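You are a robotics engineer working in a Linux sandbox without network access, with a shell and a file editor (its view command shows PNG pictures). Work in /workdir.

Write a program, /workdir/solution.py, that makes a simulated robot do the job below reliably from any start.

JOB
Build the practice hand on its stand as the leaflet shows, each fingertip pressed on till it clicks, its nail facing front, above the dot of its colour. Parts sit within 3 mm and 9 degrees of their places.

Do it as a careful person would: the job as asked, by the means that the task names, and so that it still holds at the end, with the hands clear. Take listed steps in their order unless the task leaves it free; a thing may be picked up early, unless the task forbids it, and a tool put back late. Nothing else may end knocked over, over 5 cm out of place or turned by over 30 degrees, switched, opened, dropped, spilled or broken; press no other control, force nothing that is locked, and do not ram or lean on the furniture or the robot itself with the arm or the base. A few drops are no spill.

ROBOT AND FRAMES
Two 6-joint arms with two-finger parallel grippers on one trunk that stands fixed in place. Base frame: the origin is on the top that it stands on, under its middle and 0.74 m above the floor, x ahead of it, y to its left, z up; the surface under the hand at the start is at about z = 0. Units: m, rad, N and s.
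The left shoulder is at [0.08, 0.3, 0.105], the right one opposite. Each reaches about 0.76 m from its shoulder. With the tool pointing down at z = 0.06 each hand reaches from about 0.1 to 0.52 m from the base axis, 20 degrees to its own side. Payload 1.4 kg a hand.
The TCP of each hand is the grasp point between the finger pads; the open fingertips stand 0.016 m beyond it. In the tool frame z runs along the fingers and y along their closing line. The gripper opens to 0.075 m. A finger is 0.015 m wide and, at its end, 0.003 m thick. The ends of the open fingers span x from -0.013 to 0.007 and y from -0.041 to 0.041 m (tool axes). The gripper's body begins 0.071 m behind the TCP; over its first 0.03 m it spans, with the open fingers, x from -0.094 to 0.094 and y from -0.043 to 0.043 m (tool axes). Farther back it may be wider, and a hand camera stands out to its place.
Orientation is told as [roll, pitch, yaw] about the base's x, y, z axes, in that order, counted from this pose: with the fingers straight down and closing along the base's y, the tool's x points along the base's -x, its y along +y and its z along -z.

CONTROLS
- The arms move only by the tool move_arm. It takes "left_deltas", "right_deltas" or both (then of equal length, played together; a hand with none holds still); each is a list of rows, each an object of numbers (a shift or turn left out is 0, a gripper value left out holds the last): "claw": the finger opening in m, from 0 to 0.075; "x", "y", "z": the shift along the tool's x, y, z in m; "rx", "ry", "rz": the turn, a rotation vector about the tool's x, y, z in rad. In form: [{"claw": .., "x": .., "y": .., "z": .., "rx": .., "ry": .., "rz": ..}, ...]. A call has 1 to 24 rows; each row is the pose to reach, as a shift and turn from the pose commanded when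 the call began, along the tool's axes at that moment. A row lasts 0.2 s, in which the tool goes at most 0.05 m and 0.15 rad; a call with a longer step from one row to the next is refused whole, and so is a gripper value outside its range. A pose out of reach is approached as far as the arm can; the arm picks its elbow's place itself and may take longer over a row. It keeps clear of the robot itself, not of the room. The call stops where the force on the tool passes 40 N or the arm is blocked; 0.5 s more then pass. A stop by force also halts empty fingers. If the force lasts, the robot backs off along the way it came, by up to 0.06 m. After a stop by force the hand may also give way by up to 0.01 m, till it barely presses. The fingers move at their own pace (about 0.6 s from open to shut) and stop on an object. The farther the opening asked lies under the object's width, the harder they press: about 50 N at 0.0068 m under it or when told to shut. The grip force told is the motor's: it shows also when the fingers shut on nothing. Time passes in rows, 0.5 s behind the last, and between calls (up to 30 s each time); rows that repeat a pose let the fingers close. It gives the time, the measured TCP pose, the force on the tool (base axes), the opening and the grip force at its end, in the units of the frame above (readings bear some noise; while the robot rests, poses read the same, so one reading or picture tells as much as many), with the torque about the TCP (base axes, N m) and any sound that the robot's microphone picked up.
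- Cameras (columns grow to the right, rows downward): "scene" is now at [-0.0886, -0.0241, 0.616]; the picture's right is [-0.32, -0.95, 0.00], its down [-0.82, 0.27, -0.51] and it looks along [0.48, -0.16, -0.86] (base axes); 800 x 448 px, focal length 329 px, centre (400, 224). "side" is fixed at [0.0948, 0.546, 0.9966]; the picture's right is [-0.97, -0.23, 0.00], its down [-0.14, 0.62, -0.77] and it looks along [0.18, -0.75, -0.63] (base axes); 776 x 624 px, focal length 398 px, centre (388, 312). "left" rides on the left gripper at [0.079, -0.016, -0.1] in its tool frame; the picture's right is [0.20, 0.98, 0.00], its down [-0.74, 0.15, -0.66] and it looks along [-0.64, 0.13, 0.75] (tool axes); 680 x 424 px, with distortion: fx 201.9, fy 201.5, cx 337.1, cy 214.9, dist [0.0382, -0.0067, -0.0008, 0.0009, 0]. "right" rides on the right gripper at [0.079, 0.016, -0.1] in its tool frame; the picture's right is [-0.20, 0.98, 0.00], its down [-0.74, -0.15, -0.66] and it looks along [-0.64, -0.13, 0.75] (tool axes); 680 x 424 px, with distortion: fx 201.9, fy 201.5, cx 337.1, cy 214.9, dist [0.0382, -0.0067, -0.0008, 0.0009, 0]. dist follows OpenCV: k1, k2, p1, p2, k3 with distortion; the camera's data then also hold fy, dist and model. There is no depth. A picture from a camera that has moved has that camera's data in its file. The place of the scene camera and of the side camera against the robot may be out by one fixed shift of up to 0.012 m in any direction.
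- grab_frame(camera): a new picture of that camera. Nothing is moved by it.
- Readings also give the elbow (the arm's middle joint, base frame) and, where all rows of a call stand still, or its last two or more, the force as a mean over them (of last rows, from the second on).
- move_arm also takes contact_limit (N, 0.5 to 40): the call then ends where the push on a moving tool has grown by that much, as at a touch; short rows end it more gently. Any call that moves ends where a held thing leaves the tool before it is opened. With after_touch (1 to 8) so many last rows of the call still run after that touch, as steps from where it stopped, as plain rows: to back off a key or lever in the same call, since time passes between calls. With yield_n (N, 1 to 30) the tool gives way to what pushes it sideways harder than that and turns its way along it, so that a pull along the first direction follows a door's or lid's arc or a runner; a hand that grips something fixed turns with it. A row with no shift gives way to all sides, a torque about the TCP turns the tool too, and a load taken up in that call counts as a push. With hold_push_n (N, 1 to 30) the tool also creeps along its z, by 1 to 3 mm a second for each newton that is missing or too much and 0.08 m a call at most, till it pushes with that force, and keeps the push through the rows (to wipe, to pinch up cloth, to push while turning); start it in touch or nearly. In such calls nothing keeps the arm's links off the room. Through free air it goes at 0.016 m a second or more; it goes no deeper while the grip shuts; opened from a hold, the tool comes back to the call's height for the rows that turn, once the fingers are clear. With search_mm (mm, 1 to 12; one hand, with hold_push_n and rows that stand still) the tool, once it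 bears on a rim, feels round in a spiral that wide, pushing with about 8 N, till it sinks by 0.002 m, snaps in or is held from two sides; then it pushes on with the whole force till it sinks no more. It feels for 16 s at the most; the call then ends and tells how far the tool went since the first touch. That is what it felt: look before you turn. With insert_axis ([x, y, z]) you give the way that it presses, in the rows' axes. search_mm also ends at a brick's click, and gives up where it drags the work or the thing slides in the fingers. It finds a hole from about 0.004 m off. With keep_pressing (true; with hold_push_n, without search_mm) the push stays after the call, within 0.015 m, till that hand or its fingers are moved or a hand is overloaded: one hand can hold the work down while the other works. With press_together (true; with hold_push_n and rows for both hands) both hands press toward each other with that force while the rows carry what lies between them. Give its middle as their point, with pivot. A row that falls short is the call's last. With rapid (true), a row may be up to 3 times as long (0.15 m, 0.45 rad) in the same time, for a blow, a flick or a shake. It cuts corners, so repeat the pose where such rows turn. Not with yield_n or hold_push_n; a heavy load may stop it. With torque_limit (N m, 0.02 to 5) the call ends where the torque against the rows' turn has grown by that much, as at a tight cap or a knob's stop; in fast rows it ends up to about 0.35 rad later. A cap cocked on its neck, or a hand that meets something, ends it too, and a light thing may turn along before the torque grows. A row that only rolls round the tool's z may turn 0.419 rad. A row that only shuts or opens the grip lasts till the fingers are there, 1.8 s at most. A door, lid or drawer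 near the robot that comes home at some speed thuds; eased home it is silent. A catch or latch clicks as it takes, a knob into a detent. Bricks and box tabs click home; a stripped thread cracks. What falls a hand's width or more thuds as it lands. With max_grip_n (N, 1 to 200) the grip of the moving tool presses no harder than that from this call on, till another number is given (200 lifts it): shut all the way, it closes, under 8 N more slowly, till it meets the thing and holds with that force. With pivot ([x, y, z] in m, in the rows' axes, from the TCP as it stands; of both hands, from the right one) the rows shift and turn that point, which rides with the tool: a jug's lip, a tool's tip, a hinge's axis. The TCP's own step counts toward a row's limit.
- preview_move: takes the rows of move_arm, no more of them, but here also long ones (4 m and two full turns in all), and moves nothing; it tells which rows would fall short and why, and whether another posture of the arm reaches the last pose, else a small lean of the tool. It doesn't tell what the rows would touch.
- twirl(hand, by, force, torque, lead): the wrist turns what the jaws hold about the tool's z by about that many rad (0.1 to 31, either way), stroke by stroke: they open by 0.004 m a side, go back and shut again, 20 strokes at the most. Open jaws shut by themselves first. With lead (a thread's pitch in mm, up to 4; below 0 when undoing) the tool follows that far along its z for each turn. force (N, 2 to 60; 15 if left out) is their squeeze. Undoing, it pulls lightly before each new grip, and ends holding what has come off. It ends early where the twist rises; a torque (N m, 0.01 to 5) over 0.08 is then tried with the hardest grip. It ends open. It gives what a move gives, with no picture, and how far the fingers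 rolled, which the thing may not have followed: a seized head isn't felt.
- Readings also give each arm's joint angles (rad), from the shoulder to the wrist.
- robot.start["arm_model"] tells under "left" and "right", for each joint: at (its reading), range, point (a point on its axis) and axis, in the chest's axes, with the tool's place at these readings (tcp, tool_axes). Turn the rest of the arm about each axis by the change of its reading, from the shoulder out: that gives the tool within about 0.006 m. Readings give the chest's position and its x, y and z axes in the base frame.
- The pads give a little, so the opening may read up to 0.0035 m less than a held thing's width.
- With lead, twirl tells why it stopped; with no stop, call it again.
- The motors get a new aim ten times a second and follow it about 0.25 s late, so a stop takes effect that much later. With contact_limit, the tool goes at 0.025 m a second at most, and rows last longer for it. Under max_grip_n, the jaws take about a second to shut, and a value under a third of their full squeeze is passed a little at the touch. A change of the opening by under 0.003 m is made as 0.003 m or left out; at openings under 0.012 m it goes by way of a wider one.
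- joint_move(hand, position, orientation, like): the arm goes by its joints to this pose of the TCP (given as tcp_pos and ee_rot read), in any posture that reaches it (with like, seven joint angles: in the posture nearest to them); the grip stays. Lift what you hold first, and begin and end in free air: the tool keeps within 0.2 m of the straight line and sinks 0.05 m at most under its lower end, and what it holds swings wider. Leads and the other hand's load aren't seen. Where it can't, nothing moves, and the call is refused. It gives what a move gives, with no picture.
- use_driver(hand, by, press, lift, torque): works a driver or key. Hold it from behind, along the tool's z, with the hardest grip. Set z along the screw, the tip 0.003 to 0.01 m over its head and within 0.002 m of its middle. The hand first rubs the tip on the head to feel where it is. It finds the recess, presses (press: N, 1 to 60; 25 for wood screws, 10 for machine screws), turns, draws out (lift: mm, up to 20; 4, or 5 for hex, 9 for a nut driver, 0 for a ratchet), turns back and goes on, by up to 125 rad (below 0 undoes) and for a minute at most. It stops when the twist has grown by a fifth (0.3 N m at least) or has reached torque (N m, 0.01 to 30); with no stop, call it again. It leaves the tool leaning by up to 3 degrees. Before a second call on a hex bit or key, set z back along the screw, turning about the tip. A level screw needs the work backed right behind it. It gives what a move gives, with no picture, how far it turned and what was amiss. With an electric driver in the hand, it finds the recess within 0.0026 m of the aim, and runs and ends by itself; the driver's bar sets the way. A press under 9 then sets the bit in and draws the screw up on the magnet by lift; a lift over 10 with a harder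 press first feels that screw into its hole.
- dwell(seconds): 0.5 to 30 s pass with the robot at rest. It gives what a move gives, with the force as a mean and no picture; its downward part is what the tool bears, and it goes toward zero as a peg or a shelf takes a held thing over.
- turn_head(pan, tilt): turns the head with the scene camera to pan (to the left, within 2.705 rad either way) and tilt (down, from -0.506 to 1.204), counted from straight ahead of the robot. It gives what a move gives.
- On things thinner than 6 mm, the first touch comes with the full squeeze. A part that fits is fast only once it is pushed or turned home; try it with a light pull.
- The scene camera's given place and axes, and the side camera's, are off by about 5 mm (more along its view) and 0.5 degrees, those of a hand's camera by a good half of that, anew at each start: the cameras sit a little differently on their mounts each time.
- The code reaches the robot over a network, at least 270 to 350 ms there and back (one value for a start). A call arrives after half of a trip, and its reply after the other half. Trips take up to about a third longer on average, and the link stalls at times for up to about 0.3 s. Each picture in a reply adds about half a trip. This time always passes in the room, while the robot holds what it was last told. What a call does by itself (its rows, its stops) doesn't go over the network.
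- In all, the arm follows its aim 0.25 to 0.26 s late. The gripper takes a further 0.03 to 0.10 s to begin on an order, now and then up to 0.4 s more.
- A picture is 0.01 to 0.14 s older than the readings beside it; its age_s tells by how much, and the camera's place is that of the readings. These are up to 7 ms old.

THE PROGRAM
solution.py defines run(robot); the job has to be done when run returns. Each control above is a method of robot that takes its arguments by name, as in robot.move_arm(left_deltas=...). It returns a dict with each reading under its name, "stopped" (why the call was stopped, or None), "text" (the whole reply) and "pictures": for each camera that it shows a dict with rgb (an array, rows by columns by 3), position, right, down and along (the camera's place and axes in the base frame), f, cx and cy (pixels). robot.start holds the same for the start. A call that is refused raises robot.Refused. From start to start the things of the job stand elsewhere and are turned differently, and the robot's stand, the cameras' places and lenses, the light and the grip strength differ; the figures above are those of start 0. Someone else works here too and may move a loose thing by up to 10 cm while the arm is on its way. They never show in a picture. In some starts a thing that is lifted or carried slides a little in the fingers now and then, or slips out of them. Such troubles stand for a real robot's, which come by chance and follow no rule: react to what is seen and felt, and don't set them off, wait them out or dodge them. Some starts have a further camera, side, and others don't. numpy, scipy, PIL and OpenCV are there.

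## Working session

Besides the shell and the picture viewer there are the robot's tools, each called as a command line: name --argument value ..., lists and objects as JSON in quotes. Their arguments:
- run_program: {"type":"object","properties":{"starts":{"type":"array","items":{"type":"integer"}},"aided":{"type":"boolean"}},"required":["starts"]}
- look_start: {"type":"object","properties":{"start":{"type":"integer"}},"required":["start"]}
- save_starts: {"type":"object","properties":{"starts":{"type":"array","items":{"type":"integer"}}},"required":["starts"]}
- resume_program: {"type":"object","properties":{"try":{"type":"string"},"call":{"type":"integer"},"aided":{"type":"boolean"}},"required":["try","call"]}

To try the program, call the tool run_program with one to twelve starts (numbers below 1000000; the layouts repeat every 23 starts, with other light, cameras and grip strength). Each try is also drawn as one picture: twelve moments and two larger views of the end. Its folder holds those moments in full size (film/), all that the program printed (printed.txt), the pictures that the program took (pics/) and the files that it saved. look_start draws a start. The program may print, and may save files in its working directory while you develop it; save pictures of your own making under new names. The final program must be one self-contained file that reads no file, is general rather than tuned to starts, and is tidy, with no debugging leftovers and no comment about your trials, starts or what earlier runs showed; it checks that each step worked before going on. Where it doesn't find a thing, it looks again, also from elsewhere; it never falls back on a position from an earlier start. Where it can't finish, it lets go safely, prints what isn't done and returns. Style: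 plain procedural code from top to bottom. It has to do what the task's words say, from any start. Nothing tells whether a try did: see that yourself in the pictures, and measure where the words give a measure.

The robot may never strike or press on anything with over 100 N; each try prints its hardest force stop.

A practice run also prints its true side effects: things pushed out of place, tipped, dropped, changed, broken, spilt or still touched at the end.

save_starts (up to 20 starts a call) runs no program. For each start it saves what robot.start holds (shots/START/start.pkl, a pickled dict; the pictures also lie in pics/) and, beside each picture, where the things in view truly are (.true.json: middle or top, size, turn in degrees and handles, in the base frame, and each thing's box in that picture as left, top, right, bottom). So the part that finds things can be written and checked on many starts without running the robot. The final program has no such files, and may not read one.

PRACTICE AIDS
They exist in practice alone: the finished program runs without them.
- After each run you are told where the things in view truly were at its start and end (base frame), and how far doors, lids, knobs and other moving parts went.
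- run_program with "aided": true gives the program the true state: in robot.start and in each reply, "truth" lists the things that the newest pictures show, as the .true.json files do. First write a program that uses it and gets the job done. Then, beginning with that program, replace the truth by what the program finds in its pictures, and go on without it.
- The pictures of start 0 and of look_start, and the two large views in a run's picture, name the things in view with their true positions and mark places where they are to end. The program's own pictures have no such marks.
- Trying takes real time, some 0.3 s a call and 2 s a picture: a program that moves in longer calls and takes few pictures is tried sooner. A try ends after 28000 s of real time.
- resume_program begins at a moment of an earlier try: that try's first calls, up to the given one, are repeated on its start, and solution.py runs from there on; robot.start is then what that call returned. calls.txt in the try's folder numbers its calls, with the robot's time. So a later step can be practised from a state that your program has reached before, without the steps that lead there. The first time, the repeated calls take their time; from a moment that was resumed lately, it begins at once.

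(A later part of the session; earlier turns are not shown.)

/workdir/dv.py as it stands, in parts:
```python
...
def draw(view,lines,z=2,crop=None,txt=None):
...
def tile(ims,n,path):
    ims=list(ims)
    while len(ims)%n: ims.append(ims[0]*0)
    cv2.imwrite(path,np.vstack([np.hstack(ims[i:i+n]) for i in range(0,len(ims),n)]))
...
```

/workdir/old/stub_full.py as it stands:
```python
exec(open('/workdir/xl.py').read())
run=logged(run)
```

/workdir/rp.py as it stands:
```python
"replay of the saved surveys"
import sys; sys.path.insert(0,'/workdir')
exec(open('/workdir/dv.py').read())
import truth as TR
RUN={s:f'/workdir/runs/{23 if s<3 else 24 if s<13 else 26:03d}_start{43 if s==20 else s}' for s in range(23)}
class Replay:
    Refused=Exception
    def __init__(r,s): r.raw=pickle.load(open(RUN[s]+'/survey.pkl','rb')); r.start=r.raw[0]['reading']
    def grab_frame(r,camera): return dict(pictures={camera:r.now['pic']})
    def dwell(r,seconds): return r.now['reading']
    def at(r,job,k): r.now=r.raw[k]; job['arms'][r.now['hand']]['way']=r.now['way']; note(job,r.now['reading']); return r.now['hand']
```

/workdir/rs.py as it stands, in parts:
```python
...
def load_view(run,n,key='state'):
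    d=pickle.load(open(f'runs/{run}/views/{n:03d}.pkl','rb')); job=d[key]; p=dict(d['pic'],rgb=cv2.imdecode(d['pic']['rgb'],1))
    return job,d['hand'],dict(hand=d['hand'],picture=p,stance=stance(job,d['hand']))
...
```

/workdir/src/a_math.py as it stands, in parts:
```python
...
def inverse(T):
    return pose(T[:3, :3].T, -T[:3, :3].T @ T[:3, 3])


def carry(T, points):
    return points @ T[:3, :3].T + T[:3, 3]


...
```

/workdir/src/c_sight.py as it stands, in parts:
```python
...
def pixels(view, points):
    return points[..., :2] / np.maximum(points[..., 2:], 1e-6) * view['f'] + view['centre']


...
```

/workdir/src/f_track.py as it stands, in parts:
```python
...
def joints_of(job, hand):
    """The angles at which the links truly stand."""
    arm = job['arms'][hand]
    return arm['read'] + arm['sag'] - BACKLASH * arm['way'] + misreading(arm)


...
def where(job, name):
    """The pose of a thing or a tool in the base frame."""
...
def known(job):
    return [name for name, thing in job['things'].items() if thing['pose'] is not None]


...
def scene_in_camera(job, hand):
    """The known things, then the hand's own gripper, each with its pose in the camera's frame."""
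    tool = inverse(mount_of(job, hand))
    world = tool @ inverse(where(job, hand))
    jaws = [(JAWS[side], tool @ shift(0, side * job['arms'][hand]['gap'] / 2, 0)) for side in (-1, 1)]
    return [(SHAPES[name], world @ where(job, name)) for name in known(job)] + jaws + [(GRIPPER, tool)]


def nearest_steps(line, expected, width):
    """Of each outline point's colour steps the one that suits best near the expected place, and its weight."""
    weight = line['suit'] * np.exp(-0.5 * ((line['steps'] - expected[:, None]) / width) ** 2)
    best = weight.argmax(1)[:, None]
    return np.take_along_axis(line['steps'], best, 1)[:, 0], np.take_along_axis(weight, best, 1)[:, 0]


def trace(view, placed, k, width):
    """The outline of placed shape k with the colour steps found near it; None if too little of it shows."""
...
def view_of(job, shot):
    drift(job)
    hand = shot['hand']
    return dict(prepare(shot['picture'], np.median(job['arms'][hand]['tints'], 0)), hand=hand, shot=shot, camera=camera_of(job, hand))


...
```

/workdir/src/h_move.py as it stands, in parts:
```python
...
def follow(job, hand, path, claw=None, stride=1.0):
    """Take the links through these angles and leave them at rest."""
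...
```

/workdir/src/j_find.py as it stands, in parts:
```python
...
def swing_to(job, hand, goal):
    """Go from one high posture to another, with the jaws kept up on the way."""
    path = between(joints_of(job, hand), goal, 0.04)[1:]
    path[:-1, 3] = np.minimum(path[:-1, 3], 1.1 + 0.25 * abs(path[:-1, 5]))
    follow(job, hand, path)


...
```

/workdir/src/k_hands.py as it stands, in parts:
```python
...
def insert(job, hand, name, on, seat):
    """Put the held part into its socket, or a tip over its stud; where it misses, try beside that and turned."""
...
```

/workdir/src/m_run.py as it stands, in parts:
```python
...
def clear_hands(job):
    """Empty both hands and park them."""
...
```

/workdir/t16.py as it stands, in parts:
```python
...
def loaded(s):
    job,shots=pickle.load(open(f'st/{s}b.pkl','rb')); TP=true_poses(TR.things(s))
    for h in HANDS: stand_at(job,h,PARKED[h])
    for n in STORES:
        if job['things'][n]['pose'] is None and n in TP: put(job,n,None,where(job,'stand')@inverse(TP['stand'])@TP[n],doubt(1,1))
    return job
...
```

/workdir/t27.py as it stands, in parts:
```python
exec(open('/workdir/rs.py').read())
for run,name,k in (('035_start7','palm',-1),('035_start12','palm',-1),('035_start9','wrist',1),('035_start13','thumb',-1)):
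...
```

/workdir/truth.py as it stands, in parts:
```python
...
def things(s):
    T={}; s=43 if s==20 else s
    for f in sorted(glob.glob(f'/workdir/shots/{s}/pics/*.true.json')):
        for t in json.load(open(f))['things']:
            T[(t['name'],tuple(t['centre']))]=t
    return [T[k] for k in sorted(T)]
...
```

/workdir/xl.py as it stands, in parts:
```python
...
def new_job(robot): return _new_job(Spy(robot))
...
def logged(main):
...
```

```bash
cd /workdir; export OMP_NUM_THREADS=1 OPENBLAS_NUM_THREADS=1; sed -i "s/    for h in HANDS: stand_at(job,h,PARKED\[h\])/    job.update(tried=[],placed=set(),done=set())\n    for h in HANDS: stand_at(job,h,PARKED[h]); job['arms'][h].setdefault('refused',[])/" t16.py; python t16.py '[7,12,9]'; cat truth.py; python - <<'E'
import sys; sys.path.insert(0,'/workdir')
import truth as TR
for s in range(23):
    T=TR.things(s); d={t['name']:t for t in T}
    print(s,*['%s %s y%d t%d'%(k[:7],[round(x,3) for x in d[k]['centre'][:2]],d[k]['yaw'],d[k].get('tilt',0)) for k in('hand stand','palm piece','wrist piece','practice thumb') if k in d],sep=' | ')
E
```

```text
7 11s
   palm: NONE 0s
12 11s
   palm: NONE 0s
   yellow tip: R t35 p-0 SEAT 3.2 1s
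9 12s
   wrist (loose 95): R t-60 p90 plie > R t55 p-90 SEAT 8.6 0s
import json,glob,pickle
def things(s):
    T={}; s=43 if s==20 else s
    for f in sorted(glob.glob(f'/workdir/shots/{s}/pics/*.true.json')):
        for t in json.load(open(f))['things']:
            T[(t['name'],tuple(t['centre']))]=t
    return [T[k] for k in sorted(T)]
def start(s): return pickle.load(open(f'/workdir/shots/{s}/start.pkl','rb'))
0 | hand st [0.213, -0.192] y91 t0 | palm pi [0.377, 0.112] y-84 t0 | wrist p [0.19, 0.1] y-175 t8 | practic [0.406, -0.368] y156 t0
1 | hand st [0.139, 0.06] y4 t0 | palm pi [0.333, 0.283] y-96 t0 | wrist p [0.228, 0.294] y-96 t0 | practic [0.201, -0.404] y16 t89
2 | hand st [0.395, -0.277] y116 t0 | palm pi [0.614, -0.507] y138 t0 | wrist p [0.685, -0.43] y138 t0 | practic [0.018, -0.141] y97 t0
3 | hand st [0.273, -0.211] y57 t0 | palm pi [0.375, 0.104] y-98 t0 | wrist p [0.271, 0.119] y-98 t0 | practic [0.124, -0.58] y98 t89
4 | hand st [0.28, -0.225] y-18 t0 | palm pi [0.376, 0.144] y-84 t0 | wrist p [0.131, 0.127] y-83 t95 | practic [0.211, -0.589] y-92 t0
5 | hand st [0.223, -0.202] y109 t0 | palm pi [0.286, 0.11] y-103 t0 | wrist p [0.184, 0.135] y-103 t0 | practic [0.323, -0.308] y175 t89
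6 | hand st [0.247, -0.209] y75 t0 | palm pi [0.31, 0.093] y-93 t0 | wrist p [0.205, 0.099] y-93 t0 | practic [0.442, -0.527] y161 t0
7 | hand st [0.398, -0.273] y-27 t0 | palm pi [0.549, -0.491] y141 t0 | wrist p [0.615, -0.41] y141 t0 | practic [0.25, 0.007] y149 t0
8 | hand st [0.319, -0.213] y123 t0 | palm pi [0.438, -0.417] y-115 t92 | wrist p [0.531, -0.332] y-29 t8 | practic [0.175, -0.234] y-86 t0
9 | hand st [0.413, -0.213] y112 t0 | palm pi [0.596, -0.479] y151 t0 | wrist p [0.515, -0.288] y-116 t95 | practic [0.215, -0.238] y-177 t0
10 | hand st [0.21, -0.188] y11 t0 | palm pi [0.214, 0.089] y125 t0 | wrist p [0.232, 0.195] y-89 t0 | practic [0.442, -0.35] y76 t0
11 | hand st [0.208, 0.058] y32 t0 | palm pi [0.324, 0.306] y-81 t0 | wrist p [0.154, 0.179] y4 t8 | practic [0.39, -0.184] y150 t0
12 | hand st [0.408, -0.252] y24 t0 | palm pi [0.591, -0.508] y165 t0 | wrist p [0.618, -0.407] y165 t0 | practic [0.04, -0.169] y-23 t0
13 | hand st [0.246, -0.188] y2 t0 | palm pi [0.345, 0.127] y-88 t0 | wrist p [0.24, 0.125] y-88 t0 | practic [0.137, -0.565] y-84 t89
14 | hand st [0.344, -0.221] y-107 t0 | palm pi [0.484, -0.458] y-69 t0 | wrist p [0.539, -0.296] y163 t0 | practic [0.161, -0.25] y-92 t0
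15 | hand st [0.347, -0.246] y-31 t0 | palm pi [0.517, -0.506] y146 t0 | wrist p [0.661, -0.376] y99 t7 | practic [0.163, 0.076] y44 t0
16 | hand st [0.428, -0.238] y-159 t0 | palm pi [0.476, -0.489] y137 t0 | wrist p [0.637, -0.324] y103 t95 | practic [0.141, -0.151] y137 t0
17 | hand st [0.403, -0.253] y156 t0 | palm pi [0.535, -0.517] y139 t0 | wrist p [0.604, -0.438] y139 t0 | practic [0.058, -0.147] y167 t89
18 | hand st [0.435, -0.219] y3 t0 | palm pi [0.558, -0.474] y125 t0 | wrist p [0.644, -0.414] y125 t0 | practic [0.321, -0.069] y62 t0
19 | hand st [0.269, -0.214] y143 t0 | palm pi [0.282, 0.128] y-98 t0 | wrist p [0.178, 0.144] y-98 t0 | practic [0.441, -0.42] y160 t0
20 | hand st [0.397, -0.264] y108 t0 | palm pi [0.469, -0.594] y-41 t48 | wrist p [0.603, -0.423] y139 t0 | practic [0.112, 0.046] y-118 t0
21 | hand st [0.353, -0.172] y-119 t0 | palm pi [0.561, -0.537] y159 t0 | wrist p [0.6, -0.439] y159 t0 | practic [0.133, -0.257] y119 t0
22 | hand st [0.361, -0.261] y-155 t0 | palm pi [0.487, -0.489] y122 t0 | wrist p [0.576, -0.434] y122 t0 | practic [0.269, -0.134] y-48 t0
```

```bash
cd /workdir; for r in 035_start6 035_start9 035_start10 034_start3; do echo "== $r"; grep -B3 -A2 "search.*True" runs/$r/log.txt | grep -v trim | sed 's/leae [0-9]* //' | cut -c1-190; done
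```

```text
== 035_start6
PLAN pink tip R t-35 p90 fup > R t40 p-0 SEAT 9.9 cpu 95 call 700
  look 154 grasp? finr 88 pint 50 yelw 33 
  look 155 grasp? finr 81 pint 38 yelw 42 
   search pink tip True
  look 156 grasp? finr 87 pint 47 yelw 48 
== 035_start9
   push 6.1 2N : 1.1 -0.5 3.9 5.1 -4.1 9.7 F 2 -2 4 gap 55.3
   push -1.1 2N : 0.9 -0.7 0.1 0.0 -3.5 10.1 F -4 -2 9 gap 55.3
  look 19 let_go? sta 42 palh 69 wri 80 pal 75 
   search stand True
  look 20 let_go? sta 53 palh 69 wri 59 pal 75 
RESULT wrist SEAT True -0.0 -0.1 -0.2 -19.1 6.0 0.9 cpu 45 call 223
== 035_start10
PLAN thumb R t15 p180 SEAT 0.9 cpu 49 call 161
  look 21 grasp? sta 91 finr 57 wri 84 pal 71 thu 56 lonf 8 rinf 66 lite 45 yelw 60 blut 73 
  look 22 grasp? sta 91 finr 52 wri 83 pal 58 thu 45 lonf 46 rinf 67 lite 60 yelw 65 
   search thumb True
  look 23 grasp? sta 92 finr 54 wri 86 pal 64 thu 64 lonf 44 rinf 67 lite 62 yelw 65 
--
  look 144 lift? finr 88 pint 69 yelw 66 | -0.1 0.0 -0.1 -7.1 16.3 3.2 ERR 0.1 0.6 0.2 tilt 92/91 yaw 0
  look 145 carry_over? palh 84 pint 45 | -0.2 0.1 0.1 -4.8 4.1 0.6 ERR -0.6 2.3 -0.7 tilt 1/0 yaw -9
  look 146 carry_over? palh 86 pint 44 | -0.1 0.2 0.1 -2.7 2.3 0.6 ERR -0.6 2.0 -0.7 tilt 1/0 yaw -9
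   search pink tip True
  look 147 carry_over? palh 87 pint 54 | -0.1 0.4 0.0 12.3 -0.1 0.4 ERR 1.1 -2.1 0.2 tilt 9/0 yaw -8
TROUBLE RuntimeError('there is no room for the gripper as it now holds the pink tip') work:104>build:80>move_part:82>move_part:62>set_down:102>carry_over:88 cpu 102 call 715
== 034_start3
  look 118 lift? finr 75 pint 56 yelw 75 teat 75 | -0.1 0.0 -0.1 -0.8 1.1 -1.6 ERR 0.2 0.7 -1.2 tilt 92/91 yaw 0
  look 119 carry_over? finr 94 thu 60 ind 50 lonf 53 rinf 60 lite 73 redi 64 pint 72 yelw 73 teat 61 blut 58 | 0.1 0.0 0.2 -8.9 5.1 12.7 ERR -0.0 -0.7 -0.9 tilt 1/2 yaw -5
  look 120 carry_over? finr 95 thu 61 ind 52 lonf 54 rinf 61 lite 75 redi 65 pint 74 yelw 70 teat 65 blut 56 | 0.0 0.1 0.1 -5.3 1.7 10.7 ERR 0.0 -0.6 -0.9 tilt 1/2 yaw -5
   search teal tip True
  look 121 carry_over? finr 95 thu 61 ind 53 lonf 53 rinf 63 lite 75 redi 65 pint 70 yelw 68 teat 81 blut 56 | -0.0 0.4 0.0 7.0 0.8 8.0 ERR -0.9 0.6 -0.6 tilt 1/2 yaw -3
  look 122 land? finr 91 pal 71 thu 67 ind 47 lonf 58 rinf 64 lite 81 redi 58 pint 67 yelw 67 teat 77 blut 59 | -0.0 0.3 0.0 3.4 0.3 6.6 ERR -1.1 1.1 -0.4 tilt 1/1 yaw -3
```

```bash
cd /workdir; export OMP_NUM_THREADS=1; grep -B8 "look 145" runs/035_start10/log.txt | cut -c1-170; cat > t28.py <<'E'
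exec(open('/workdir/rs.py').read())
run=sys.argv[1]; name=sys.argv[2]; ims=[]
for n in sys.argv[3:]:
    job,h,sh=load_view(run,int(n)); v=view_of(job,sh); placed=scene_in_camera(job,h); order=known(job); L={}
    for nm in order:
        l=trace(v,placed,order.index(nm),1.2)
        if l: l['weight']=nearest_steps(l,np.zeros(len(l['uv'])),1.2)[1]; L[nm]=l
    c=pixels(v,carry(inverse(v['camera'])@where(job,name),SHAPES[name]['centre']))
    ims.append(draw(v,L,5,(c[0]-45,c[1]-45,90,90),n))
tile(ims,min(3,len(ims)),'v/a.png')
E
python t28.py 035_start10 'pink tip' 142 143 144 145 146 147
```

```text
  look 140 grasp? finr 83 pint 71 yelw 65 
  look 141 grasp? finr 91 pint 66 yelw 76 
    trim 0 -0.2 -0.0 -1.0 -1.8 -2.3 -3.7
  look 142 grasp finr 86 pint 45 yelw 69 
    trim 0 -0.8 -0.3 0.5 -0.3 9.6 -6.1
  look 143 grasp finr 93 pint 62 yelw 67 | -0.1 0.1 -0.6 -11.8 37.6 7.0 ERR -0.0 0.3 -0.6 tilt 91/90 yaw -1
   grasped F -0 0 0 gap 14.4 of 16.0
  look 144 lift? finr 88 pint 69 yelw 66 | -0.1 0.0 -0.1 -7.1 16.3 3.2 ERR 0.1 0.6 0.2 tilt 92/91 yaw 0
  look 145 carry_over? leae 22 palh 84 pint 45 | -0.2 0.1 0.1 -4.8 4.1 0.6 ERR -0.6 2.3 -0.7 tilt 1/0 yaw -9
```

View /workdir/v/a.png

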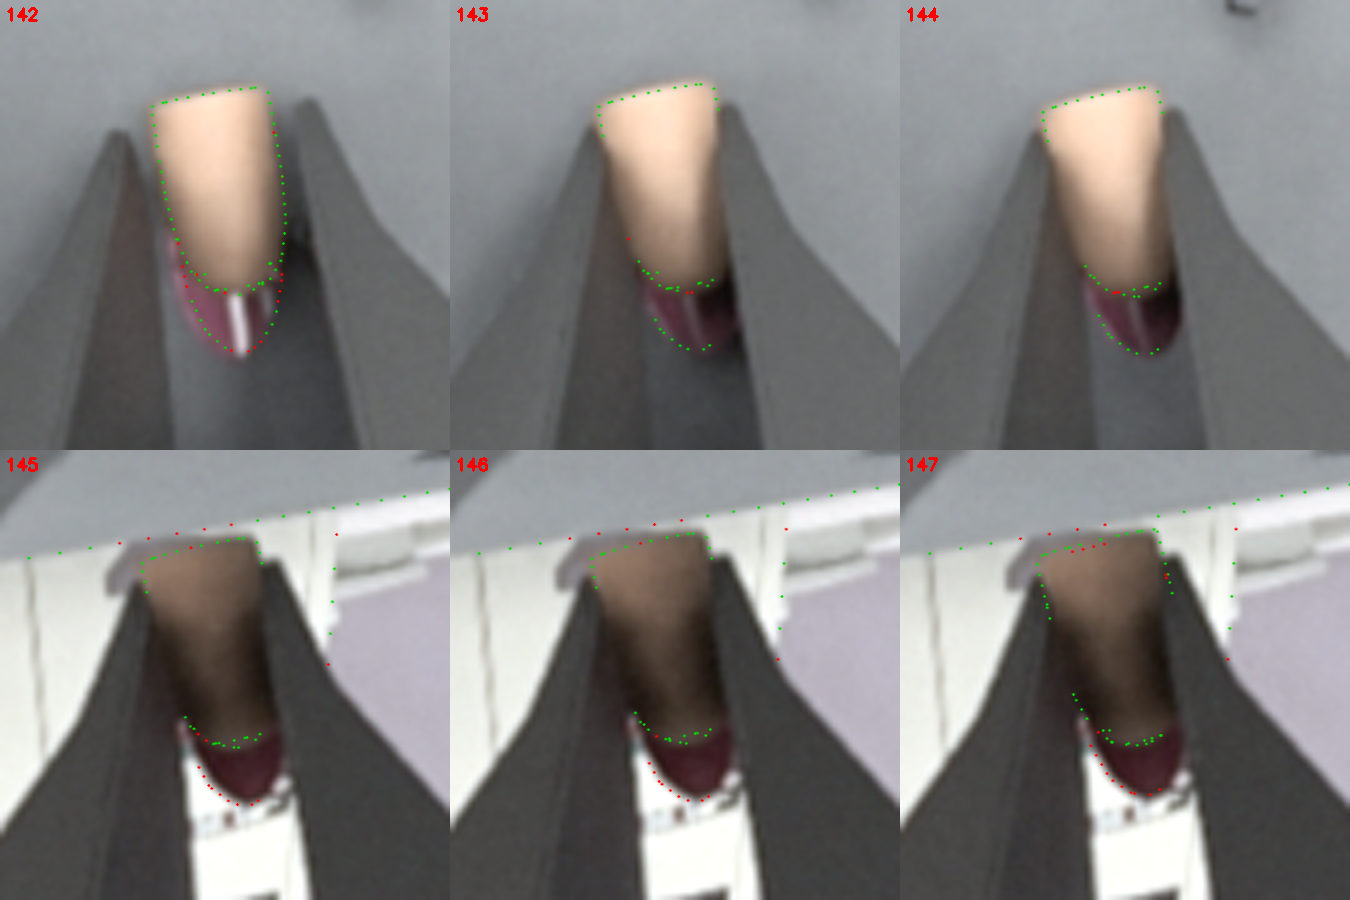

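```bash
cd /workdir; cat > sl.py <<'E'
import sys,glob,re,numpy as np
for d in sorted(sum([glob.glob('/workdir/runs/%03d_start*'%int(a)) for a in sys.argv[1:]],[])):
    last=None; plan=''; shown=0
    for l in open(d+'/log.txt'):
        if l.startswith('PLAN'): last=None; plan=l[5:50].strip(); shown=0
        m=re.search(r'look (\d+) (\S+).*ERR (\S+) (\S+) (\S+) tilt (\d+)/(\d+) yaw (\S+)',l)
        if m:
            e=np.array([float(m[k]) for k in(3,4,5)]); t=int(m[6])-int(m[7]); y=float(m[8])
            if (abs(e).max()>3 or abs(t)>3 or abs(y)>7) and shown<2: print(d.split('/')[-1],plan,'|',m[1],m[2],e,m[6],m[7],y); shown+=1
E
python sl.py 34 35
```

```text
034_start0 blue tip L t45 p180 SEAT 2.9 cpu 64 call 427 | 111 land? [2.8 0.4 0.4] 10 2 -0.0
034_start0 blue tip L t45 p180 SEAT 2.9 cpu 64 call 427 | 112 land? [ 2.8 -0.7  0.1] 9 2 -0.0
034_start0 blue tip L t45 p180 SEAT 3.7 cpu 112 call 680 | 160 grasp [ 2.7 -0.6  0.5] 20 0 5.0
034_start0 blue tip L t45 p180 SEAT 3.7 cpu 112 call 680 | 161 lift? [ 2.3 -0.7  0.2] 19 1 4.0
034_start0 blue tip L t45 p180 SEAT 4.2 cpu 127 call 761 | 170 grasp [0.4 0.9 0.7] 5 0 -1.0
034_start0 blue tip L t45 p180 SEAT 4.2 cpu 127 call 761 | 171 lift? [0.4 1.7 0.2] 5 1 -1.0
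034_start0 blue tip L t45 p180 SEAT 5.0 cpu 145 call 849 | 190 land? [2.3 0.5 0.5] 1 5 2.0
034_start0 blue tip L t45 p180 SEAT 5.0 cpu 145 call 849 | 191 land? [ 2.   0.1 -0.8] 1 5 2.0
034_start0 pink tip L t35 p180 SEAT 2.3 cpu 168 call 104 | 236 land? [ 3.1 -0.1  0.7] 1 2 -2.0
034_start3 yellow tip R t70 p-90 plie > L t55 p-90 SEAT | 140 grasp [-1.2 -0.7  0.8] 91 84 1.0
034_start3 yellow tip R t70 p-90 plie > L t55 p-90 SEAT | 141 lift? [-1.4 -0.4  0.3] 90 84 1.0
035_start10 blue tip L t35 p-90 SEAT 3.4 cpu 76 call 410 | 101 land [-1.   1.8  0.7] 1 10 -1.0
035_start10 blue tip L t35 p-90 SEAT 3.4 cpu 76 call 410 | 102 land [-0.4  2.5  0.7] 1 10 -1.0
035_start10 teal tip R t45 p30 SEAT 6.3 cpu 84 call 537 | 120 grasp [ 1.6 -1.4  0.5] 1 4 -16.0
035_start10 teal tip R t45 p30 SEAT 6.3 cpu 84 call 537 | 121 lift? [ 1.4 -0.9  0.6] 2 4 -15.0
035_start10 pink tip R t55 p-75 pup > R t30 p-0 SEAT 9.7 | 145 carry_over? [-0.6  2.3 -0.7] 1 0 -9.0
035_start10 pink tip R t55 p-75 pup > R t30 p-0 SEAT 9.7 | 146 carry_over? [-0.6  2.  -0.7] 1 0 -9.0
035_start6 teal tip L t50 p180 SEAT 3.0 cpu 88 call 608 | 149 land [-1.8  1.  -0.2] 1 5 1.0
035_start6 pink tip R t-35 p90 fup > R t40 p-0 SEAT 9.9 | 158 grasp [-1.8 -0.5  1.1] 86 91 1.0
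035_start6 pink tip R t-35 p90 fup > R t40 p-0 SEAT 9.9 | 159 lift? [-1.  -0.4  1.2] 85 91 0.0
035_start6 pink tip R t45 p-0 SEAT 3.0 cpu 98 call 734 | 169 carry_over? [-3.3  0.7  0.3] 0 5 -5.0
035_start6 pink tip R t45 p-0 SEAT 3.0 cpu 98 call 734 | 170 carry_over? [-3.3  0.7  0.3] 0 5 -5.0
035_start9 red tip L t45 p180 SEAT 2.8 cpu 79 call 477 | 95 land [-1.1 -0.9 -1.4] 0 4 1.0
```

```bash
cd /workdir; awk '/PLAN blue tip L/{p=1} /engaged/{p=0} p' runs/035_start10/log.txt | grep -v "grasp" | sed 's/leae [0-9]* //; s/ gap.*//; s/look \([0-9]*\) \([a-z_?]*\) .*|.* ERR/L\1 \2 ERR/' | cut -c1-170; echo; awk '/PLAN blue tip L/{p=1} /engaged/{p=0} p' runs/035_start6/log.txt | grep -v "grasp\|look" | sed 's/ gap.*//' | cut -c1-170
```

```text
PLAN blue tip L t35 p-90 SEAT 3.4 cpu 76 call 410
    trim 0 0.6 -0.5 -0.7 6.8 8.6 -5.6
    trim 3 0.7 0.2 0.6 -5.3 -3.0 2.9
  L96 lift? ERR 0.3 -1.6 0.6 tilt 1/0 yaw 3
  L97 carry_over? ERR -0.1 1.2 0.9 tilt 2/1 yaw 3
  L98 carry_over? ERR -0.1 1.2 0.8 tilt 2/1 yaw 3
  L99 land ERR -0.7 1.3 0.6 tilt 2/1 yaw 2
    trim 4 0.2 0.7 -4.7 21.7 11.9 -9.2
  L100 land ERR -0.4 1.3 -0.1 tilt 1/1 yaw 2
    trim 4 0.5 -0.2 -1.0 8.2 16.2 2.7
   land 0.0 0.0 : -0.0 -0.1 -1.0 5.8 15.7 0.7 F -1 2 -2
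  L101 land ERR -1.0 1.8 0.7 tilt 1/10 yaw -1
    trim 4 0.4 -2.0 6.1 -4.5 3.1 5.3
  L102 land ERR -0.4 2.5 0.7 tilt 1/10 yaw -1
    trim 4 0.0 -1.2 -2.1 20.3 -7.7 -5.4
   land 0.0 0.0 : -0.4 -0.7 0.1 14.9 -8.4 -7.5 F 1 -3 3
  L103 land ERR -0.5 2.1 0.7 tilt 0/11 yaw -0
    trim 2 -0.2 -0.1 1.4 12.9 -0.6 7.5
  L104 land ERR -0.9 2.0 -0.1 tilt 1/10 yaw -0
    trim 2 0.1 -0.0 0.9 10.5 -2.1 9.2
   land 0.3 -1.4 : -0.3 -1.8 -1.7 15.4 -2.8 10.3 F -0 0 1
   push 2.3 2N : 1.2 -2.1 6.3 -16.3 -2.3 10.8 F 4 -12 10
   push wiggle 1.5 : 0.8 -1.9 6.3 -17.6 -4.6 3.5 F 0 -5 6
   push 1.3 2N : 1.1 -2.1 6.2 -21.6 -4.4 3.5 F 2 -9 7
   push wiggle 2.5 : -0.5 -0.6 6.2 -17.6 -0.4 -3.3 F 0 -3 3
   push 1.2 2N : -0.3 -0.5 6.1 -16.7 -0.4 -3.2 F 2 -4 4
   push wiggle 3.5 : 1.9 -1.7 6.7 -22.2 -9.9 -2.6 F 0 -4 4
   push 1.7 2N : 1.8 -1.6 6.7 -22.2 -9.8 -2.5 F 1 -3 3
   push wiggle 5 : 5.8 -1.7 10.0 -30.0 -24.2 3.5 F -0 2 -0
  L105 land ERR 0.4 2.7 1.0 tilt 0/11 yaw -1
    trim 3 0.1 0.4 -0.4 15.7 -0.6 10.2
  L106 land ERR 0.3 2.7 0.3 tilt 0/11 yaw -1
    trim 4 -0.6 2.1 -0.1 20.8 -6.3 -12.4
   land -0.3 1.4 : -1.2 4.0 2.2 12.5 -6.8 -12.5 F -0 2 -1
  L107 carry_over? ERR -1.3 2.5 1.1 tilt 1/12 yaw -1
  L108 carry_over? ERR -1.2 2.5 1.1 tilt 1/12 yaw -1
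  L109 land ERR -0.6 3.2 1.1 tilt 1/11 yaw -1
    trim 1 -0.3 -0.0 -0.1 11.9 -4.5 -6.6
  L110 land ERR -0.0 2.5 1.3 tilt 1/11 yaw -1
    trim 0 -0.4 0.1 0.9 7.4 -6.8 -3.8
   land 0.5 -2.8 : -0.6 -3.1 -1.2 6.3 -7.4 -3.9 F 1 -3 3
  L111 land ERR -1.0 2.5 0.5 tilt 0/11 yaw -0
    trim 4 0.2 -0.7 -1.1 24.0 -0.9 -13.9
  L112 land ERR -1.3 3.0 1.0 tilt 1/12 yaw -0
    trim 0 0.3 -0.3 -0.1 21.9 0.8 -11.6
   land -0.5 2.8 : 0.4 2.9 2.3 13.5 0.2 -11.7 F -4 9 -5
  L113 land ERR -0.6 3.5 0.9 tilt 0/12 yaw -1
    trim 2 0.2 0.1 -0.1 11.5 8.7 7.1
  L114 land ERR -0.3 3.4 0.6 tilt 0/11 yaw 0
    trim 3 0.3 0.4 0.6 8.3 -1.1 -1.7
   land 1.1 0.2 : 1.3 -0.1 -2.2 11.2 -0.2 -1.8 F 1 -3 3
   push 1.8 2N : 0.4 -0.3 5.5 -10.4 -2.8 -2.3 F 3 -12 10

PLAN blue tip L t55 p180 SEAT 4.3 cpu 71 call 442
   search blue tip False
   search blue tip False
    trim 1 -0.7 0.4 -0.3 -2.9 1.7 -7.1
    trim 1 -0.1 -0.5 -0.5 3.2 4.6 -3.7
   search blue tip False
    trim 4 0.2 0.1 -1.5 11.1 -10.6 -9.9
    trim 3 0.2 -0.1 0.1 1.0 -10.8 -24.4
   land 0.0 0.0 : 0.5 0.4 2.6 -4.2 -7.1 -24.4 F -3 4 -2
    trim 4 0.3 -0.5 -0.2 8.9 -4.8 -4.5
    trim 1 0.2 -0.2 0.4 11.1 -2.5 -10.7
   land 0.0 0.0 : 0.8 0.0 3.2 7.1 3.4 -10.4 F 0 0 0
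    trim 4 -0.4 -0.3 1.6 8.7 -4.0 -5.2
    trim 3 0.0 0.0 -0.2 -4.6 -9.6 -15.1
   land -0.3 -1.4 : -0.9 0.1 1.3 -8.2 -5.5 -15.2 F -0 -0 -0
    trim 4 -0.4 0.7 -0.7 1.0 -12.1 -4.5
    trim 4 0.3 0.2 0.4 8.6 -5.6 -5.0
   land 0.4 1.4 : 1.6 -0.4 -1.2 9.0 -7.3 -3.8 F -2 3 -2
    trim 4 -0.3 -0.1 -1.5 -3.2 -15.0 -2.5
    trim 1 -0.1 0.1 -0.3 -4.1 -12.7 -5.7
   land -0.7 -2.7 : -1.9 1.1 0.6 -5.8 -11.8 -5.7 F -2 4 -3
    trim 4 1.0 0.1 -0.5 -0.4 -21.4 2.9
    trim 2 0.1 0.3 1.2 -3.4 -10.0 -4.4
   land 0.7 2.7 : 3.5 0.7 1.0 -4.5 -10.0 -3.3 F -3 4 -2
    trim 2 -0.3 0.2 0.1 7.3 -8.8 5.7
    trim 4 0.4 0.3 -2.7 -8.4 -18.5 -3.6
   land 1.1 -0.3 : 0.1 0.2 -1.4 -12.1 -14.3 -3.6 F -3 5 -4
    trim 2 -0.3 -0.3 0.8 6.4 -9.2 -6.7
    trim 4 -1.2 -1.0 1.4 1.8 -6.5 -12.6
   land -1.1 0.3 : -2.1 -0.9 -2.9 2.6 -9.3 -14.3 F 1 -2 2
   push 1.1 2N : 0.6 -0.7 5.2 -13.5 10.1 -10.1 F 7 -9 7
```

```bash
cd /workdir; export OMP_NUM_THREADS=1; cat > t29.py <<'E'
exec(open('/workdir/rs.py').read())
for run,ns in (('035_start6',range(120,134,2)),('035_start10',range(98,108)),('035_start10',[60,61,62])):
  for n in ns:
    job,h,_=load_view(run,n); a=job['arms'][h]
    print(run,n,h,a['read'].round(2),(a['lag']*1e3).round(0).tolist(),((a['aim']-a['read'])*1e3).round(0))
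E
python t29.py; cp solution.py old/stub_full.py; cat > solution.py <<'E'
exec(open('/workdir/xl.py').read())
def main(robot):
    job=new_job(robot); clear_hands(job); D=[]; rnd=np.random.default_rng(1)
    for h,q0 in (('left',[0.5,0.75,0.8,0.9,0.3,0.3]),('left',[0.7,0.1,1.5,1.0,0.1,0.2]),('right',[-0.7,0.75,0.8,0.9,0.3,0.3])):
        q0=np.array(q0); q0[0]=SIDE[h]*0.25; q0[1]-=0.3; arm=job['arms'][h]
        swing_to(job,h,q0)
        for k in range(45):
            j=(1,2,1)[k%3]; q=joints_of(job,h); d=rnd.choice([-1,1])*rnd.choice([.003,.006,.012,.03]); 
            if abs(q[j]+d-q0[j])>.04: d=-d
            before=arm['read'].copy(); lag=arm['lag'].copy(); follow(job,h,[q+np.eye(6)[j]*d])
            D.append((h,q0,j,d,before,lag,arm['read'].copy(),joints_of(job,h)-q))
        swing_to(job,h,PARKED[h])
    pickle.dump(D,open('D.pkl','wb'))
run=logged(main)
E
```

```text
035_start6 120 left [-1.1   0.6   0.92  0.79  0.62  0.44] [[-10.0, -36.0, -21.0, -27.0, -21.0, -15.0], [10.0, 27.0, 14.0, 24.0, 24.0, 17.0]] [-0.  0. -9.  2.  1.  0.]
035_start6 122 left [-1.1   0.6   0.92  0.78  0.62  0.43] [[-10.0, -36.0, -24.0, -29.0, -21.0, -14.0], [10.0, 33.0, 14.0, 22.0, 22.0, 14.0]] [ -0.   7. -13.  -1.   0.   1.]
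035_start6 124 left [-1.1   0.6   0.92  0.78  0.62  0.44] [[-10.0, -36.0, -25.0, -31.0, -25.0, -14.0], [10.0, 36.0, 13.0, 21.0, 24.0, 14.0]] [ 1. -0.  1. -8.  4. -0.]
035_start6 126 left [-1.11  0.57  1.02  0.69  0.62  0.45] [[-10.0, -36.0, -25.0, -31.0, -23.0, -14.0], [10.0, 36.0, 12.0, 21.0, 25.0, 15.0]] [ -3. -14.  19.   3. -18. -13.]
035_start6 128 right [-0.92  0.16  1.77  1.09  0.13  0.67] [[-8.0, -26.0, -25.0, -24.0, -18.0, -10.0], [10.0, 26.0, 19.0, 21.0, 18.0, 12.0]] [  7. -16.  -2.  -5.   1.  -0.]
035_start6 130 right [-0.92  0.23  1.91  0.87  0.13  0.65] [[-10.0, -26.0, -25.0, -24.0, -20.0, -9.0], [10.0, 21.0, 20.0, 21.0, 18.0, 12.0]] [-3. -6. -0. -5. -2.  1.]
035_start6 132 right [-0.92  0.2   1.85  0.94  0.14  0.66] [[-10.0, -27.0, -24.0, -24.0, -20.0, -9.0], [10.0, 21.0, 20.0, 21.0, 19.0, 13.0]] [-2. -2.  1. -3. -0.  3.]
035_start10 98 left [-1.34  0.54  0.7   1.25 -0.02  0.07] [[-7.0, -16.0, -21.0, -26.0, -24.0, -16.0], [7.0, 15.0, 16.0, 26.0, 22.0, 14.0]] [-1. 10. -1. -1.  1. -0.]
035_start10 99 left [-1.34  0.59  0.71  1.2  -0.02  0.07] [[-8.0, -16.0, -21.0, -29.0, -25.0, -15.0], [7.0, 17.0, 19.0, 26.0, 22.0, 14.0]] [-2.  4.  9. -7. -3.  0.]
035_start10 100 left [-1.34  0.6   0.74  1.19 -0.01  0.07] [[-8.0, -21.0, -18.0, -29.0, -25.0, -17.0], [7.0, 17.0, 15.0, 26.0, 22.0, 14.0]] [ -0.  -3. -14.   3.  -1.  -3.]
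035_start10 101 left [-1.34  0.62  0.67  1.23 -0.03  0.06] [[-9.0, -25.0, -15.0, -29.0, -24.0, -17.0], [7.0, 19.0, 15.0, 23.0, 22.0, 14.0]] [-3. -6. 11. -8. -4. -0.]
035_start10 102 left [-1.34  0.61  0.67  1.22 -0.02  0.07] [[-9.0, -25.0, -12.0, -29.0, -24.0, -17.0], [7.0, 19.0, 19.0, 23.0, 25.0, 15.0]] [-2.  0. 12.  2.  0. -0.]
035_start10 103 left [-1.33  0.63  0.68  1.22 -0.01  0.07] [[-9.0, -37.0, -12.0, -31.0, -24.0, -17.0], [8.0, 20.0, 27.0, 23.0, 24.0, 16.0]] [  1. -21.  12.  -8.  -2.   0.]
035_start10 104 left [-1.33  0.62  0.68  1.23 -0.01  0.08] [[-9.0, -37.0, -12.0, -31.0, -24.0, -16.0], [8.0, 20.0, 27.0, 23.0, 24.0, 17.0]] [-1. -9.  7. -3. -0.  3.]
035_start10 105 left [-1.34  0.62  0.69  1.22 -0.    0.08] [[-9.0, -37.0, -15.0, -31.0, -24.0, -15.0], [8.0, 24.0, 27.0, 26.0, 26.0, 16.0]] [-2. -5. -7.  3.  3.  3.]
035_start10 106 left [-1.34  0.61  0.7   1.22 -0.02  0.06] [[-9.0, -37.0, -20.0, -31.0, -23.0, -15.0], [8.0, 24.0, 26.0, 26.0, 26.0, 16.0]] [-1. -6.  1. -2.  2. -0.]
035_start10 107 left [-1.33  0.61  0.6   1.32 -0.    0.07] [[-9.0, -34.0, -18.0, -28.0, -24.0, -16.0], [10.0, 27.0, 20.0, 27.0, 24.0, 16.0]] [  2.   0. -30.  12.  -0.   1.]
035_start10 60 right [ 0.71 -0.42  1.86  1.24  0.21  0.48] [[-13.0, -15.0, -25.0, -28.0, -24.0, -14.0], [11.0, 17.0, 16.0, 26.0, 22.0, 13.0]] [-4.  1. -1. -3. -3. -3.]
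035_start10 61 right [ 0.74 -0.42  1.84  1.28  0.22  0.5 ] [[-13.0, -15.0, -23.0, -28.0, -24.0, -15.0], [10.0, 12.0, 16.0, 24.0, 21.0, 13.0]] [-3. -4. -0. -5. -2. -1.]
035_start10 62 right [-0.13  0.03  1.81  1.18  0.52  1.44] [[-13.0, -15.0, -21.0, -27.0, -24.0, -15.0], [8.0, 14.0, 15.0, 25.0, 19.0, 12.0]] [-2.  7. -7.  1. -0. -1.]
```

run_program --starts '[6,10]'

```text
start 6: the program ran to its end; ended at 273 s after 147 calls; force stops 0; side effects: none; picture: runs/036_start6/film.png
truly, at the start (base frame, m): hand stand middle [0.247, -0.209, 0.012], turned 75.0 degrees; practice little finger middle [0.355, -0.475, 0.033], turned -90.0 degrees; wrist piece middle [0.205, 0.099, 0.033], turned -93.0 degrees; palm piece middle [0.31, 0.093, 0.055], turned -93.0 degrees; practice finger middle [0.355, -0.397, 0.041], turned -90.0 degrees; practice long finger middle [0.355, -0.514, 0.047], turned -90.0 degrees; practice finger middle [0.355, -0.553, 0.041], turned -90.0 degrees; practice thumb middle [0.442, -0.527, 0.027], turned 161.0 degrees; blue fingertip middle [0.255, -0.436, 0.034], turned -90.0 degrees; teal fingertip middle [0.255, -0.553, 0.034], turned -90.0 degrees; yellow fingertip middle [0.255, -0.397, 0.034], turned -90.0 degrees; pink fingertip middle [0.236, -0.507, 0.024], turned -153.0 degrees; red fingertip middle [0.255, -0.475, 0.034], turned -90.0 degrees; finger holder middle [0.305, -0.475, 0.012], turned -90.0 degrees; palm holder middle [0.26, 0.097, 0.01], turned -93.0 degrees; purple t-shirt middle [0.449, -0.806, 0.046], its own corners (two of the hem, then the upper outer ends) [[0.547, -0.849, 0.002], [0.515, -0.83, 0.002], [0.545, -0.767, 0.031], [0.544, -0.78, 0.004]], the middle of its top edge [0.39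, -0.785, 0.079], 12% lying open
truly, at the end (base frame, m): hand stand middle [0.247, -0.209, 0.012], turned 75.0 degrees; practice little finger middle [0.355, -0.475, 0.033], turned -90.0 degrees; wrist piece middle [0.205, 0.099, 0.033], turned -93.0 degrees; palm piece middle [0.31, 0.093, 0.055], turned -93.0 degrees; practice finger middle [0.355, -0.397, 0.041], turned -90.0 degrees; practice long finger middle [0.355, -0.514, 0.047], turned -90.0 degrees; practice finger middle [0.355, -0.553, 0.041], turned -90.0 degrees; practice thumb middle [0.442, -0.527, 0.027], turned 161.0 degrees; blue fingertip middle [0.255, -0.436, 0.034], turned -90.0 degrees; teal fingertip middle [0.255, -0.553, 0.034], turned -90.0 degrees; yellow fingertip middle [0.255, -0.397, 0.034], turned -90.0 degrees; pink fingertip middle [0.236, -0.507, 0.024], turned -153.0 degrees; red fingertip middle [0.255, -0.475, 0.034], turned -90.0 degrees; finger holder middle [0.305, -0.475, 0.012], turned -90.0 degrees

start 10: the program ran to its end; ended at 266 s after 147 calls; force stops 0; side effects: none; picture: runs/036_start10/film.png
truly, at the start (base frame, m): hand stand middle [0.21, -0.188, 0.012], turned 11.0 degrees; practice little finger middle [0.355, -0.375, 0.033], turned -90.0 degrees; wrist piece middle [0.232, 0.195, 0.033], turned -89.0 degrees; palm piece middle [0.214, 0.089, 0.051], turned 125.0 degrees; practice finger middle [0.355, -0.297, 0.041], turned -90.0 degrees; practice long finger middle [0.355, -0.414, 0.047], turned -90.0 degrees; practice finger middle [0.355, -0.453, 0.041], turned -90.0 degrees; practice thumb middle [0.442, -0.35, 0.027], turned 76.0 degrees; blue fingertip middle [0.255, -0.336, 0.034], turned -90.0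 degrees; teal fingertip middle [0.255, -0.453, 0.034], turned -90.0 degrees; yellow fingertip middle [0.255, -0.297, 0.034], turned -90.0 degrees; pink fingertip middle [0.242, -0.418, 0.024], turned 22.0 degrees; red fingertip middle [0.255, -0.375, 0.034], turned -90.0 degrees; palm holder middle [0.287, 0.196, 0.01], turned -89.0 degrees; purple t-shirt middle [0.449, -0.706, 0.046], its own corners (two of the hem, then the upper outer ends) [[0.547, -0.749, 0.002], [0.515, -0.73, 0.002], [0.545, -0.667, 0.031], [0.544, -0.68, 0.004]], the middle of its top edge [0.39, -0.685, 0.079], 12% lying open; finger holder middle [0.305, -0.375, 0.012], turned -90.0 degrees
truly, at the end (base frame, m): hand stand middle [0.21, -0.188, 0.012], turned 11.0 degrees; practice little finger middle [0.355, -0.375, 0.033], turned -90.0 degrees; wrist piece middle [0.232, 0.195, 0.033], turned -89.0 degrees; palm piece middle [0.214, 0.089, 0.051], turned 125.0 degrees; practice finger middle [0.355, -0.297, 0.041], turned -90.0 degrees; practice long finger middle [0.355, -0.414, 0.047], turned -90.0 degrees; practice finger middle [0.355, -0.453, 0.041], turned -90.0 degrees; practice thumb middle [0.442, -0.35, 0.027], turned 76.0 degrees; blue fingertip middle [0.255, -0.336, 0.034], turned -90.0 degrees; teal fingertip middle [0.255, -0.453, 0.034], turned -90.0 degrees; yellow fingertip middle [0.255, -0.297, 0.034], turned -90.0 degrees; pink fingertip middle [0.242, -0.418, 0.024], turned 22.0 degrees; red fingertip middle [0.255, -0.375, 0.034], turned -90.0 degrees; finger holder middle [0.305, -0.375, 0.012], turned -90.0 degrees
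```

```bash
cd /workdir; export OMP_NUM_THREADS=1; cat runs/036_start6/log.txt; cat > t30.py <<'E'
exec(open('/workdir/dv.py').read())
for s in (6,10):
    D=pickle.load(open(f'runs/036_start{s}/D.pkl','rb'))
    for p in range(3):
        for J in (1,2):
            print(s,p,J,' '.join('%d:%d[%d]'%(round(d*1e3),round(got[j]*1e3),round(lag[int(d>0),j]*1e3)) for h,q0,j,d,b,lag,r,got in D[45*p:45*p+45] if j==J))
        oth=np.array([got*(np.arange(6)!=j) for h,q0,j,d,b,lag,r,got in D[45*p:45*p+45]]); print('   others',(abs(oth).max(0)*1e3).round(1))
E
python t30.py
```

```text
END cpu 1 call 147
6 0 1 -12:1[-16] -3:1[-19] 30:35[22] 6:13[20] -30:-29[-20] 12:6[18] -3:0[-21] 12:-3[20] 6:2[23] -6:2[-22] -6:-2[-25] -6:-6[-27] 3:11[25] -30:-35[-27] -6:1[-25] 30:37[22] -30:-23[-28] -12:-13[-30] 6:2[19] 30:28[21] -12:-5[-30] -12:-32[-32] 30:22[21] 30:33[24] -3:-9[-29] 6:-2[23] -3:2[-27] -30:-29[-29] -12:-3[-29] 30:27[26]
6 0 2 -30:-59[-21] 6:2[15] 6:7[16] 30:27[16] -30:-22[-18] 3:22[17] 6:19[14] -6:-21[-21] -12:-5[-17] 3:6[10] -3:-6[-20] -12:-7[-19] 12:10[9] -12:-18[-21] 6:21[10]
   others [ 1.9  3.6 10.7  6.7  3.   1.8]
6 1 1 12:24[24] -30:-51[-31] -3:-15[-27] -12:-26[-24] 30:39[21] 30:33[18] -3:-11[-21] -30:-28[-18] 30:43[17] -6:-10[-19] 6:5[13] 12:7[14] -12:-10[-17] 6:7[16] -3:0[-18] -30:-40[-19] 30:31[15] -6:1[-16] -30:-38[-19] 12:15[15] 3:2[13] -30:-32[-16] 30:32[14] -12:-12[-15] -3:-2[-15] 3:-1[13] 30:33[15] -30:-32[-16] -3:-2[-15] 6:9[13]
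6 1 2 12:10[13] 30:29[14] 3:1[14] -3:-6[-19] -30:-23[-18] 3:1[15] -30:-29[-20] 12:19[16] 3:2[13] 6:2[14] -12:-7[-21] 30:35[15] -30:-40[-23] -3:-1[-20] -6:-18[-20]
   others [3.3 2.1 2.7 3.1 3.3 1.9]
6 2 1 -12:3[-15] 6:0[18] 3:0[20] 6:1[21] 3:3[23] 6:5[23] -12:1[-19] -6:0[-22] -30:-23[-24] -30:-29[-27] -6:0[-27] 3:-3[24] 30:29[26] -6:-2[-30] -3:3[-31] 30:38[27] -12:1[-34] -6:-12[-37] -6:-20[-35] 6:-1[23] -12:-3[-31] 12:0[26] 6:20[30] 6:3[26] -3:-8[-35] -6:-16[-33] -6:0[-29] 12:11[28] -30:-31[-32] 30:31[28]
6 2 2 3:15[16] 6:0[13] -12:0[-15] 12:9[15] -12:-2[-18] -12:-24[-21] -3:-18[-18] 6:3[16] 3:5[18] -12:-4[-15] -30:-13[-18] -6:-14[-21] -3:0[-18] 6:-3[17] 30:35[20]
   others [ 3.5  4.7 13.9  6.   4.5  1.9]
10 0 1 -12:2[-13] -3:0[-16] 30:25[18] 6:0[20] -30:-6[-18] 12:4[23] -3:0[-21] -12:-3[-22] 6:-2[26] -6:-6[-25] -6:-2[-25] -6:-2[-27] 3:9[29] -30:-30[-28] -6:0[-29] -30:-35[-31] 30:54[27] -12:-15[-29] 6:8[23] -30:-22[-28] -12:-15[-31] -12:-7[-30] 30:33[22] 30:31[21] -3:-16[-32] 6:-5[21] -3:-6[-29] 30:23[24] -12:1[-28] -30:-36[-31]
10 0 2 30:29[17] -6:-4[-21] -6:0[-22] -30:-54[-25] 30:37[17] 3:-4[15] 6:10[18] -6:-23[-21] -12:-15[-18] 3:18[16] -3:-8[-17] -12:-27[-15] 12:10[13] 12:29[14] 6:6[11]
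   others [ 2.   3.4 11.2  5.9  3.3  1.7]
10 1 1 12:29[24] -30:-43[-26] -3:-8[-23] -12:-4[-21] 30:39[20] -30:-40[-24] -3:-7[-21] 30:36[17] -30:-40[-19] -6:-2[-16] 6:9[15] 12:10[14] -12:-5[-18] 6:7[14] -3:-5[-20] 30:32[14] -30:-32[-20] -6:-5[-19] 30:31[13] 12:11[13] 3:0[13] -30:-32[-19] 30:32[14] -12:-19[-18] -3:0[-15] 3:-2[13] 30:30[15] -30:-30[-16] -3:-1[-16] 6:6[16]
10 1 2 12:18[17] -30:-14[-12] 3:1[14] -3:2[-15] 30:29[15] 3:1[15] -30:-28[-17] 12:12[16] 3:5[16] 6:4[15] -12:-14[-18] -30:-23[-17] 30:30[16] -3:-1[-20] -6:-1[-20]
   others [4.3 1.6 4.  3.2 5.2 2.2]
10 2 1 -12:5[-15] 6:-6[17] 3:5[20] 6:-1[19] 3:2[22] 6:3[22] -12:2[-18] -6:1[-22] -30:-34[-24] 30:39[24] -6:1[-23] 3:-1[21] -30:-32[-26] -6:0[-25] -3:1[-27] 30:22[22] -12:-4[-29] -6:-3[-32] -6:-1[-33] 6:10[25] -12:-4[-35] 12:8[24] 6:2[25] 6:10[27] -3:1[-38] -6:-14[-38] -6:-1[-35] 12:4[26] -30:-55[-37] 30:35[29]
10 2 2 3:16[19] 6:14[16] -12:-16[-17] 12:35[13] -12:-15[-15] -12:-16[-14] -3:5[-12] 6:6[10] 3:13[10] -12:-14[-16] -30:-36[-15] -6:-3[-12] -3:-2[-13] 6:17[6] -30:-32[-14]
   others [ 2.   3.8 11.4  7.3  3.   1.9]
```

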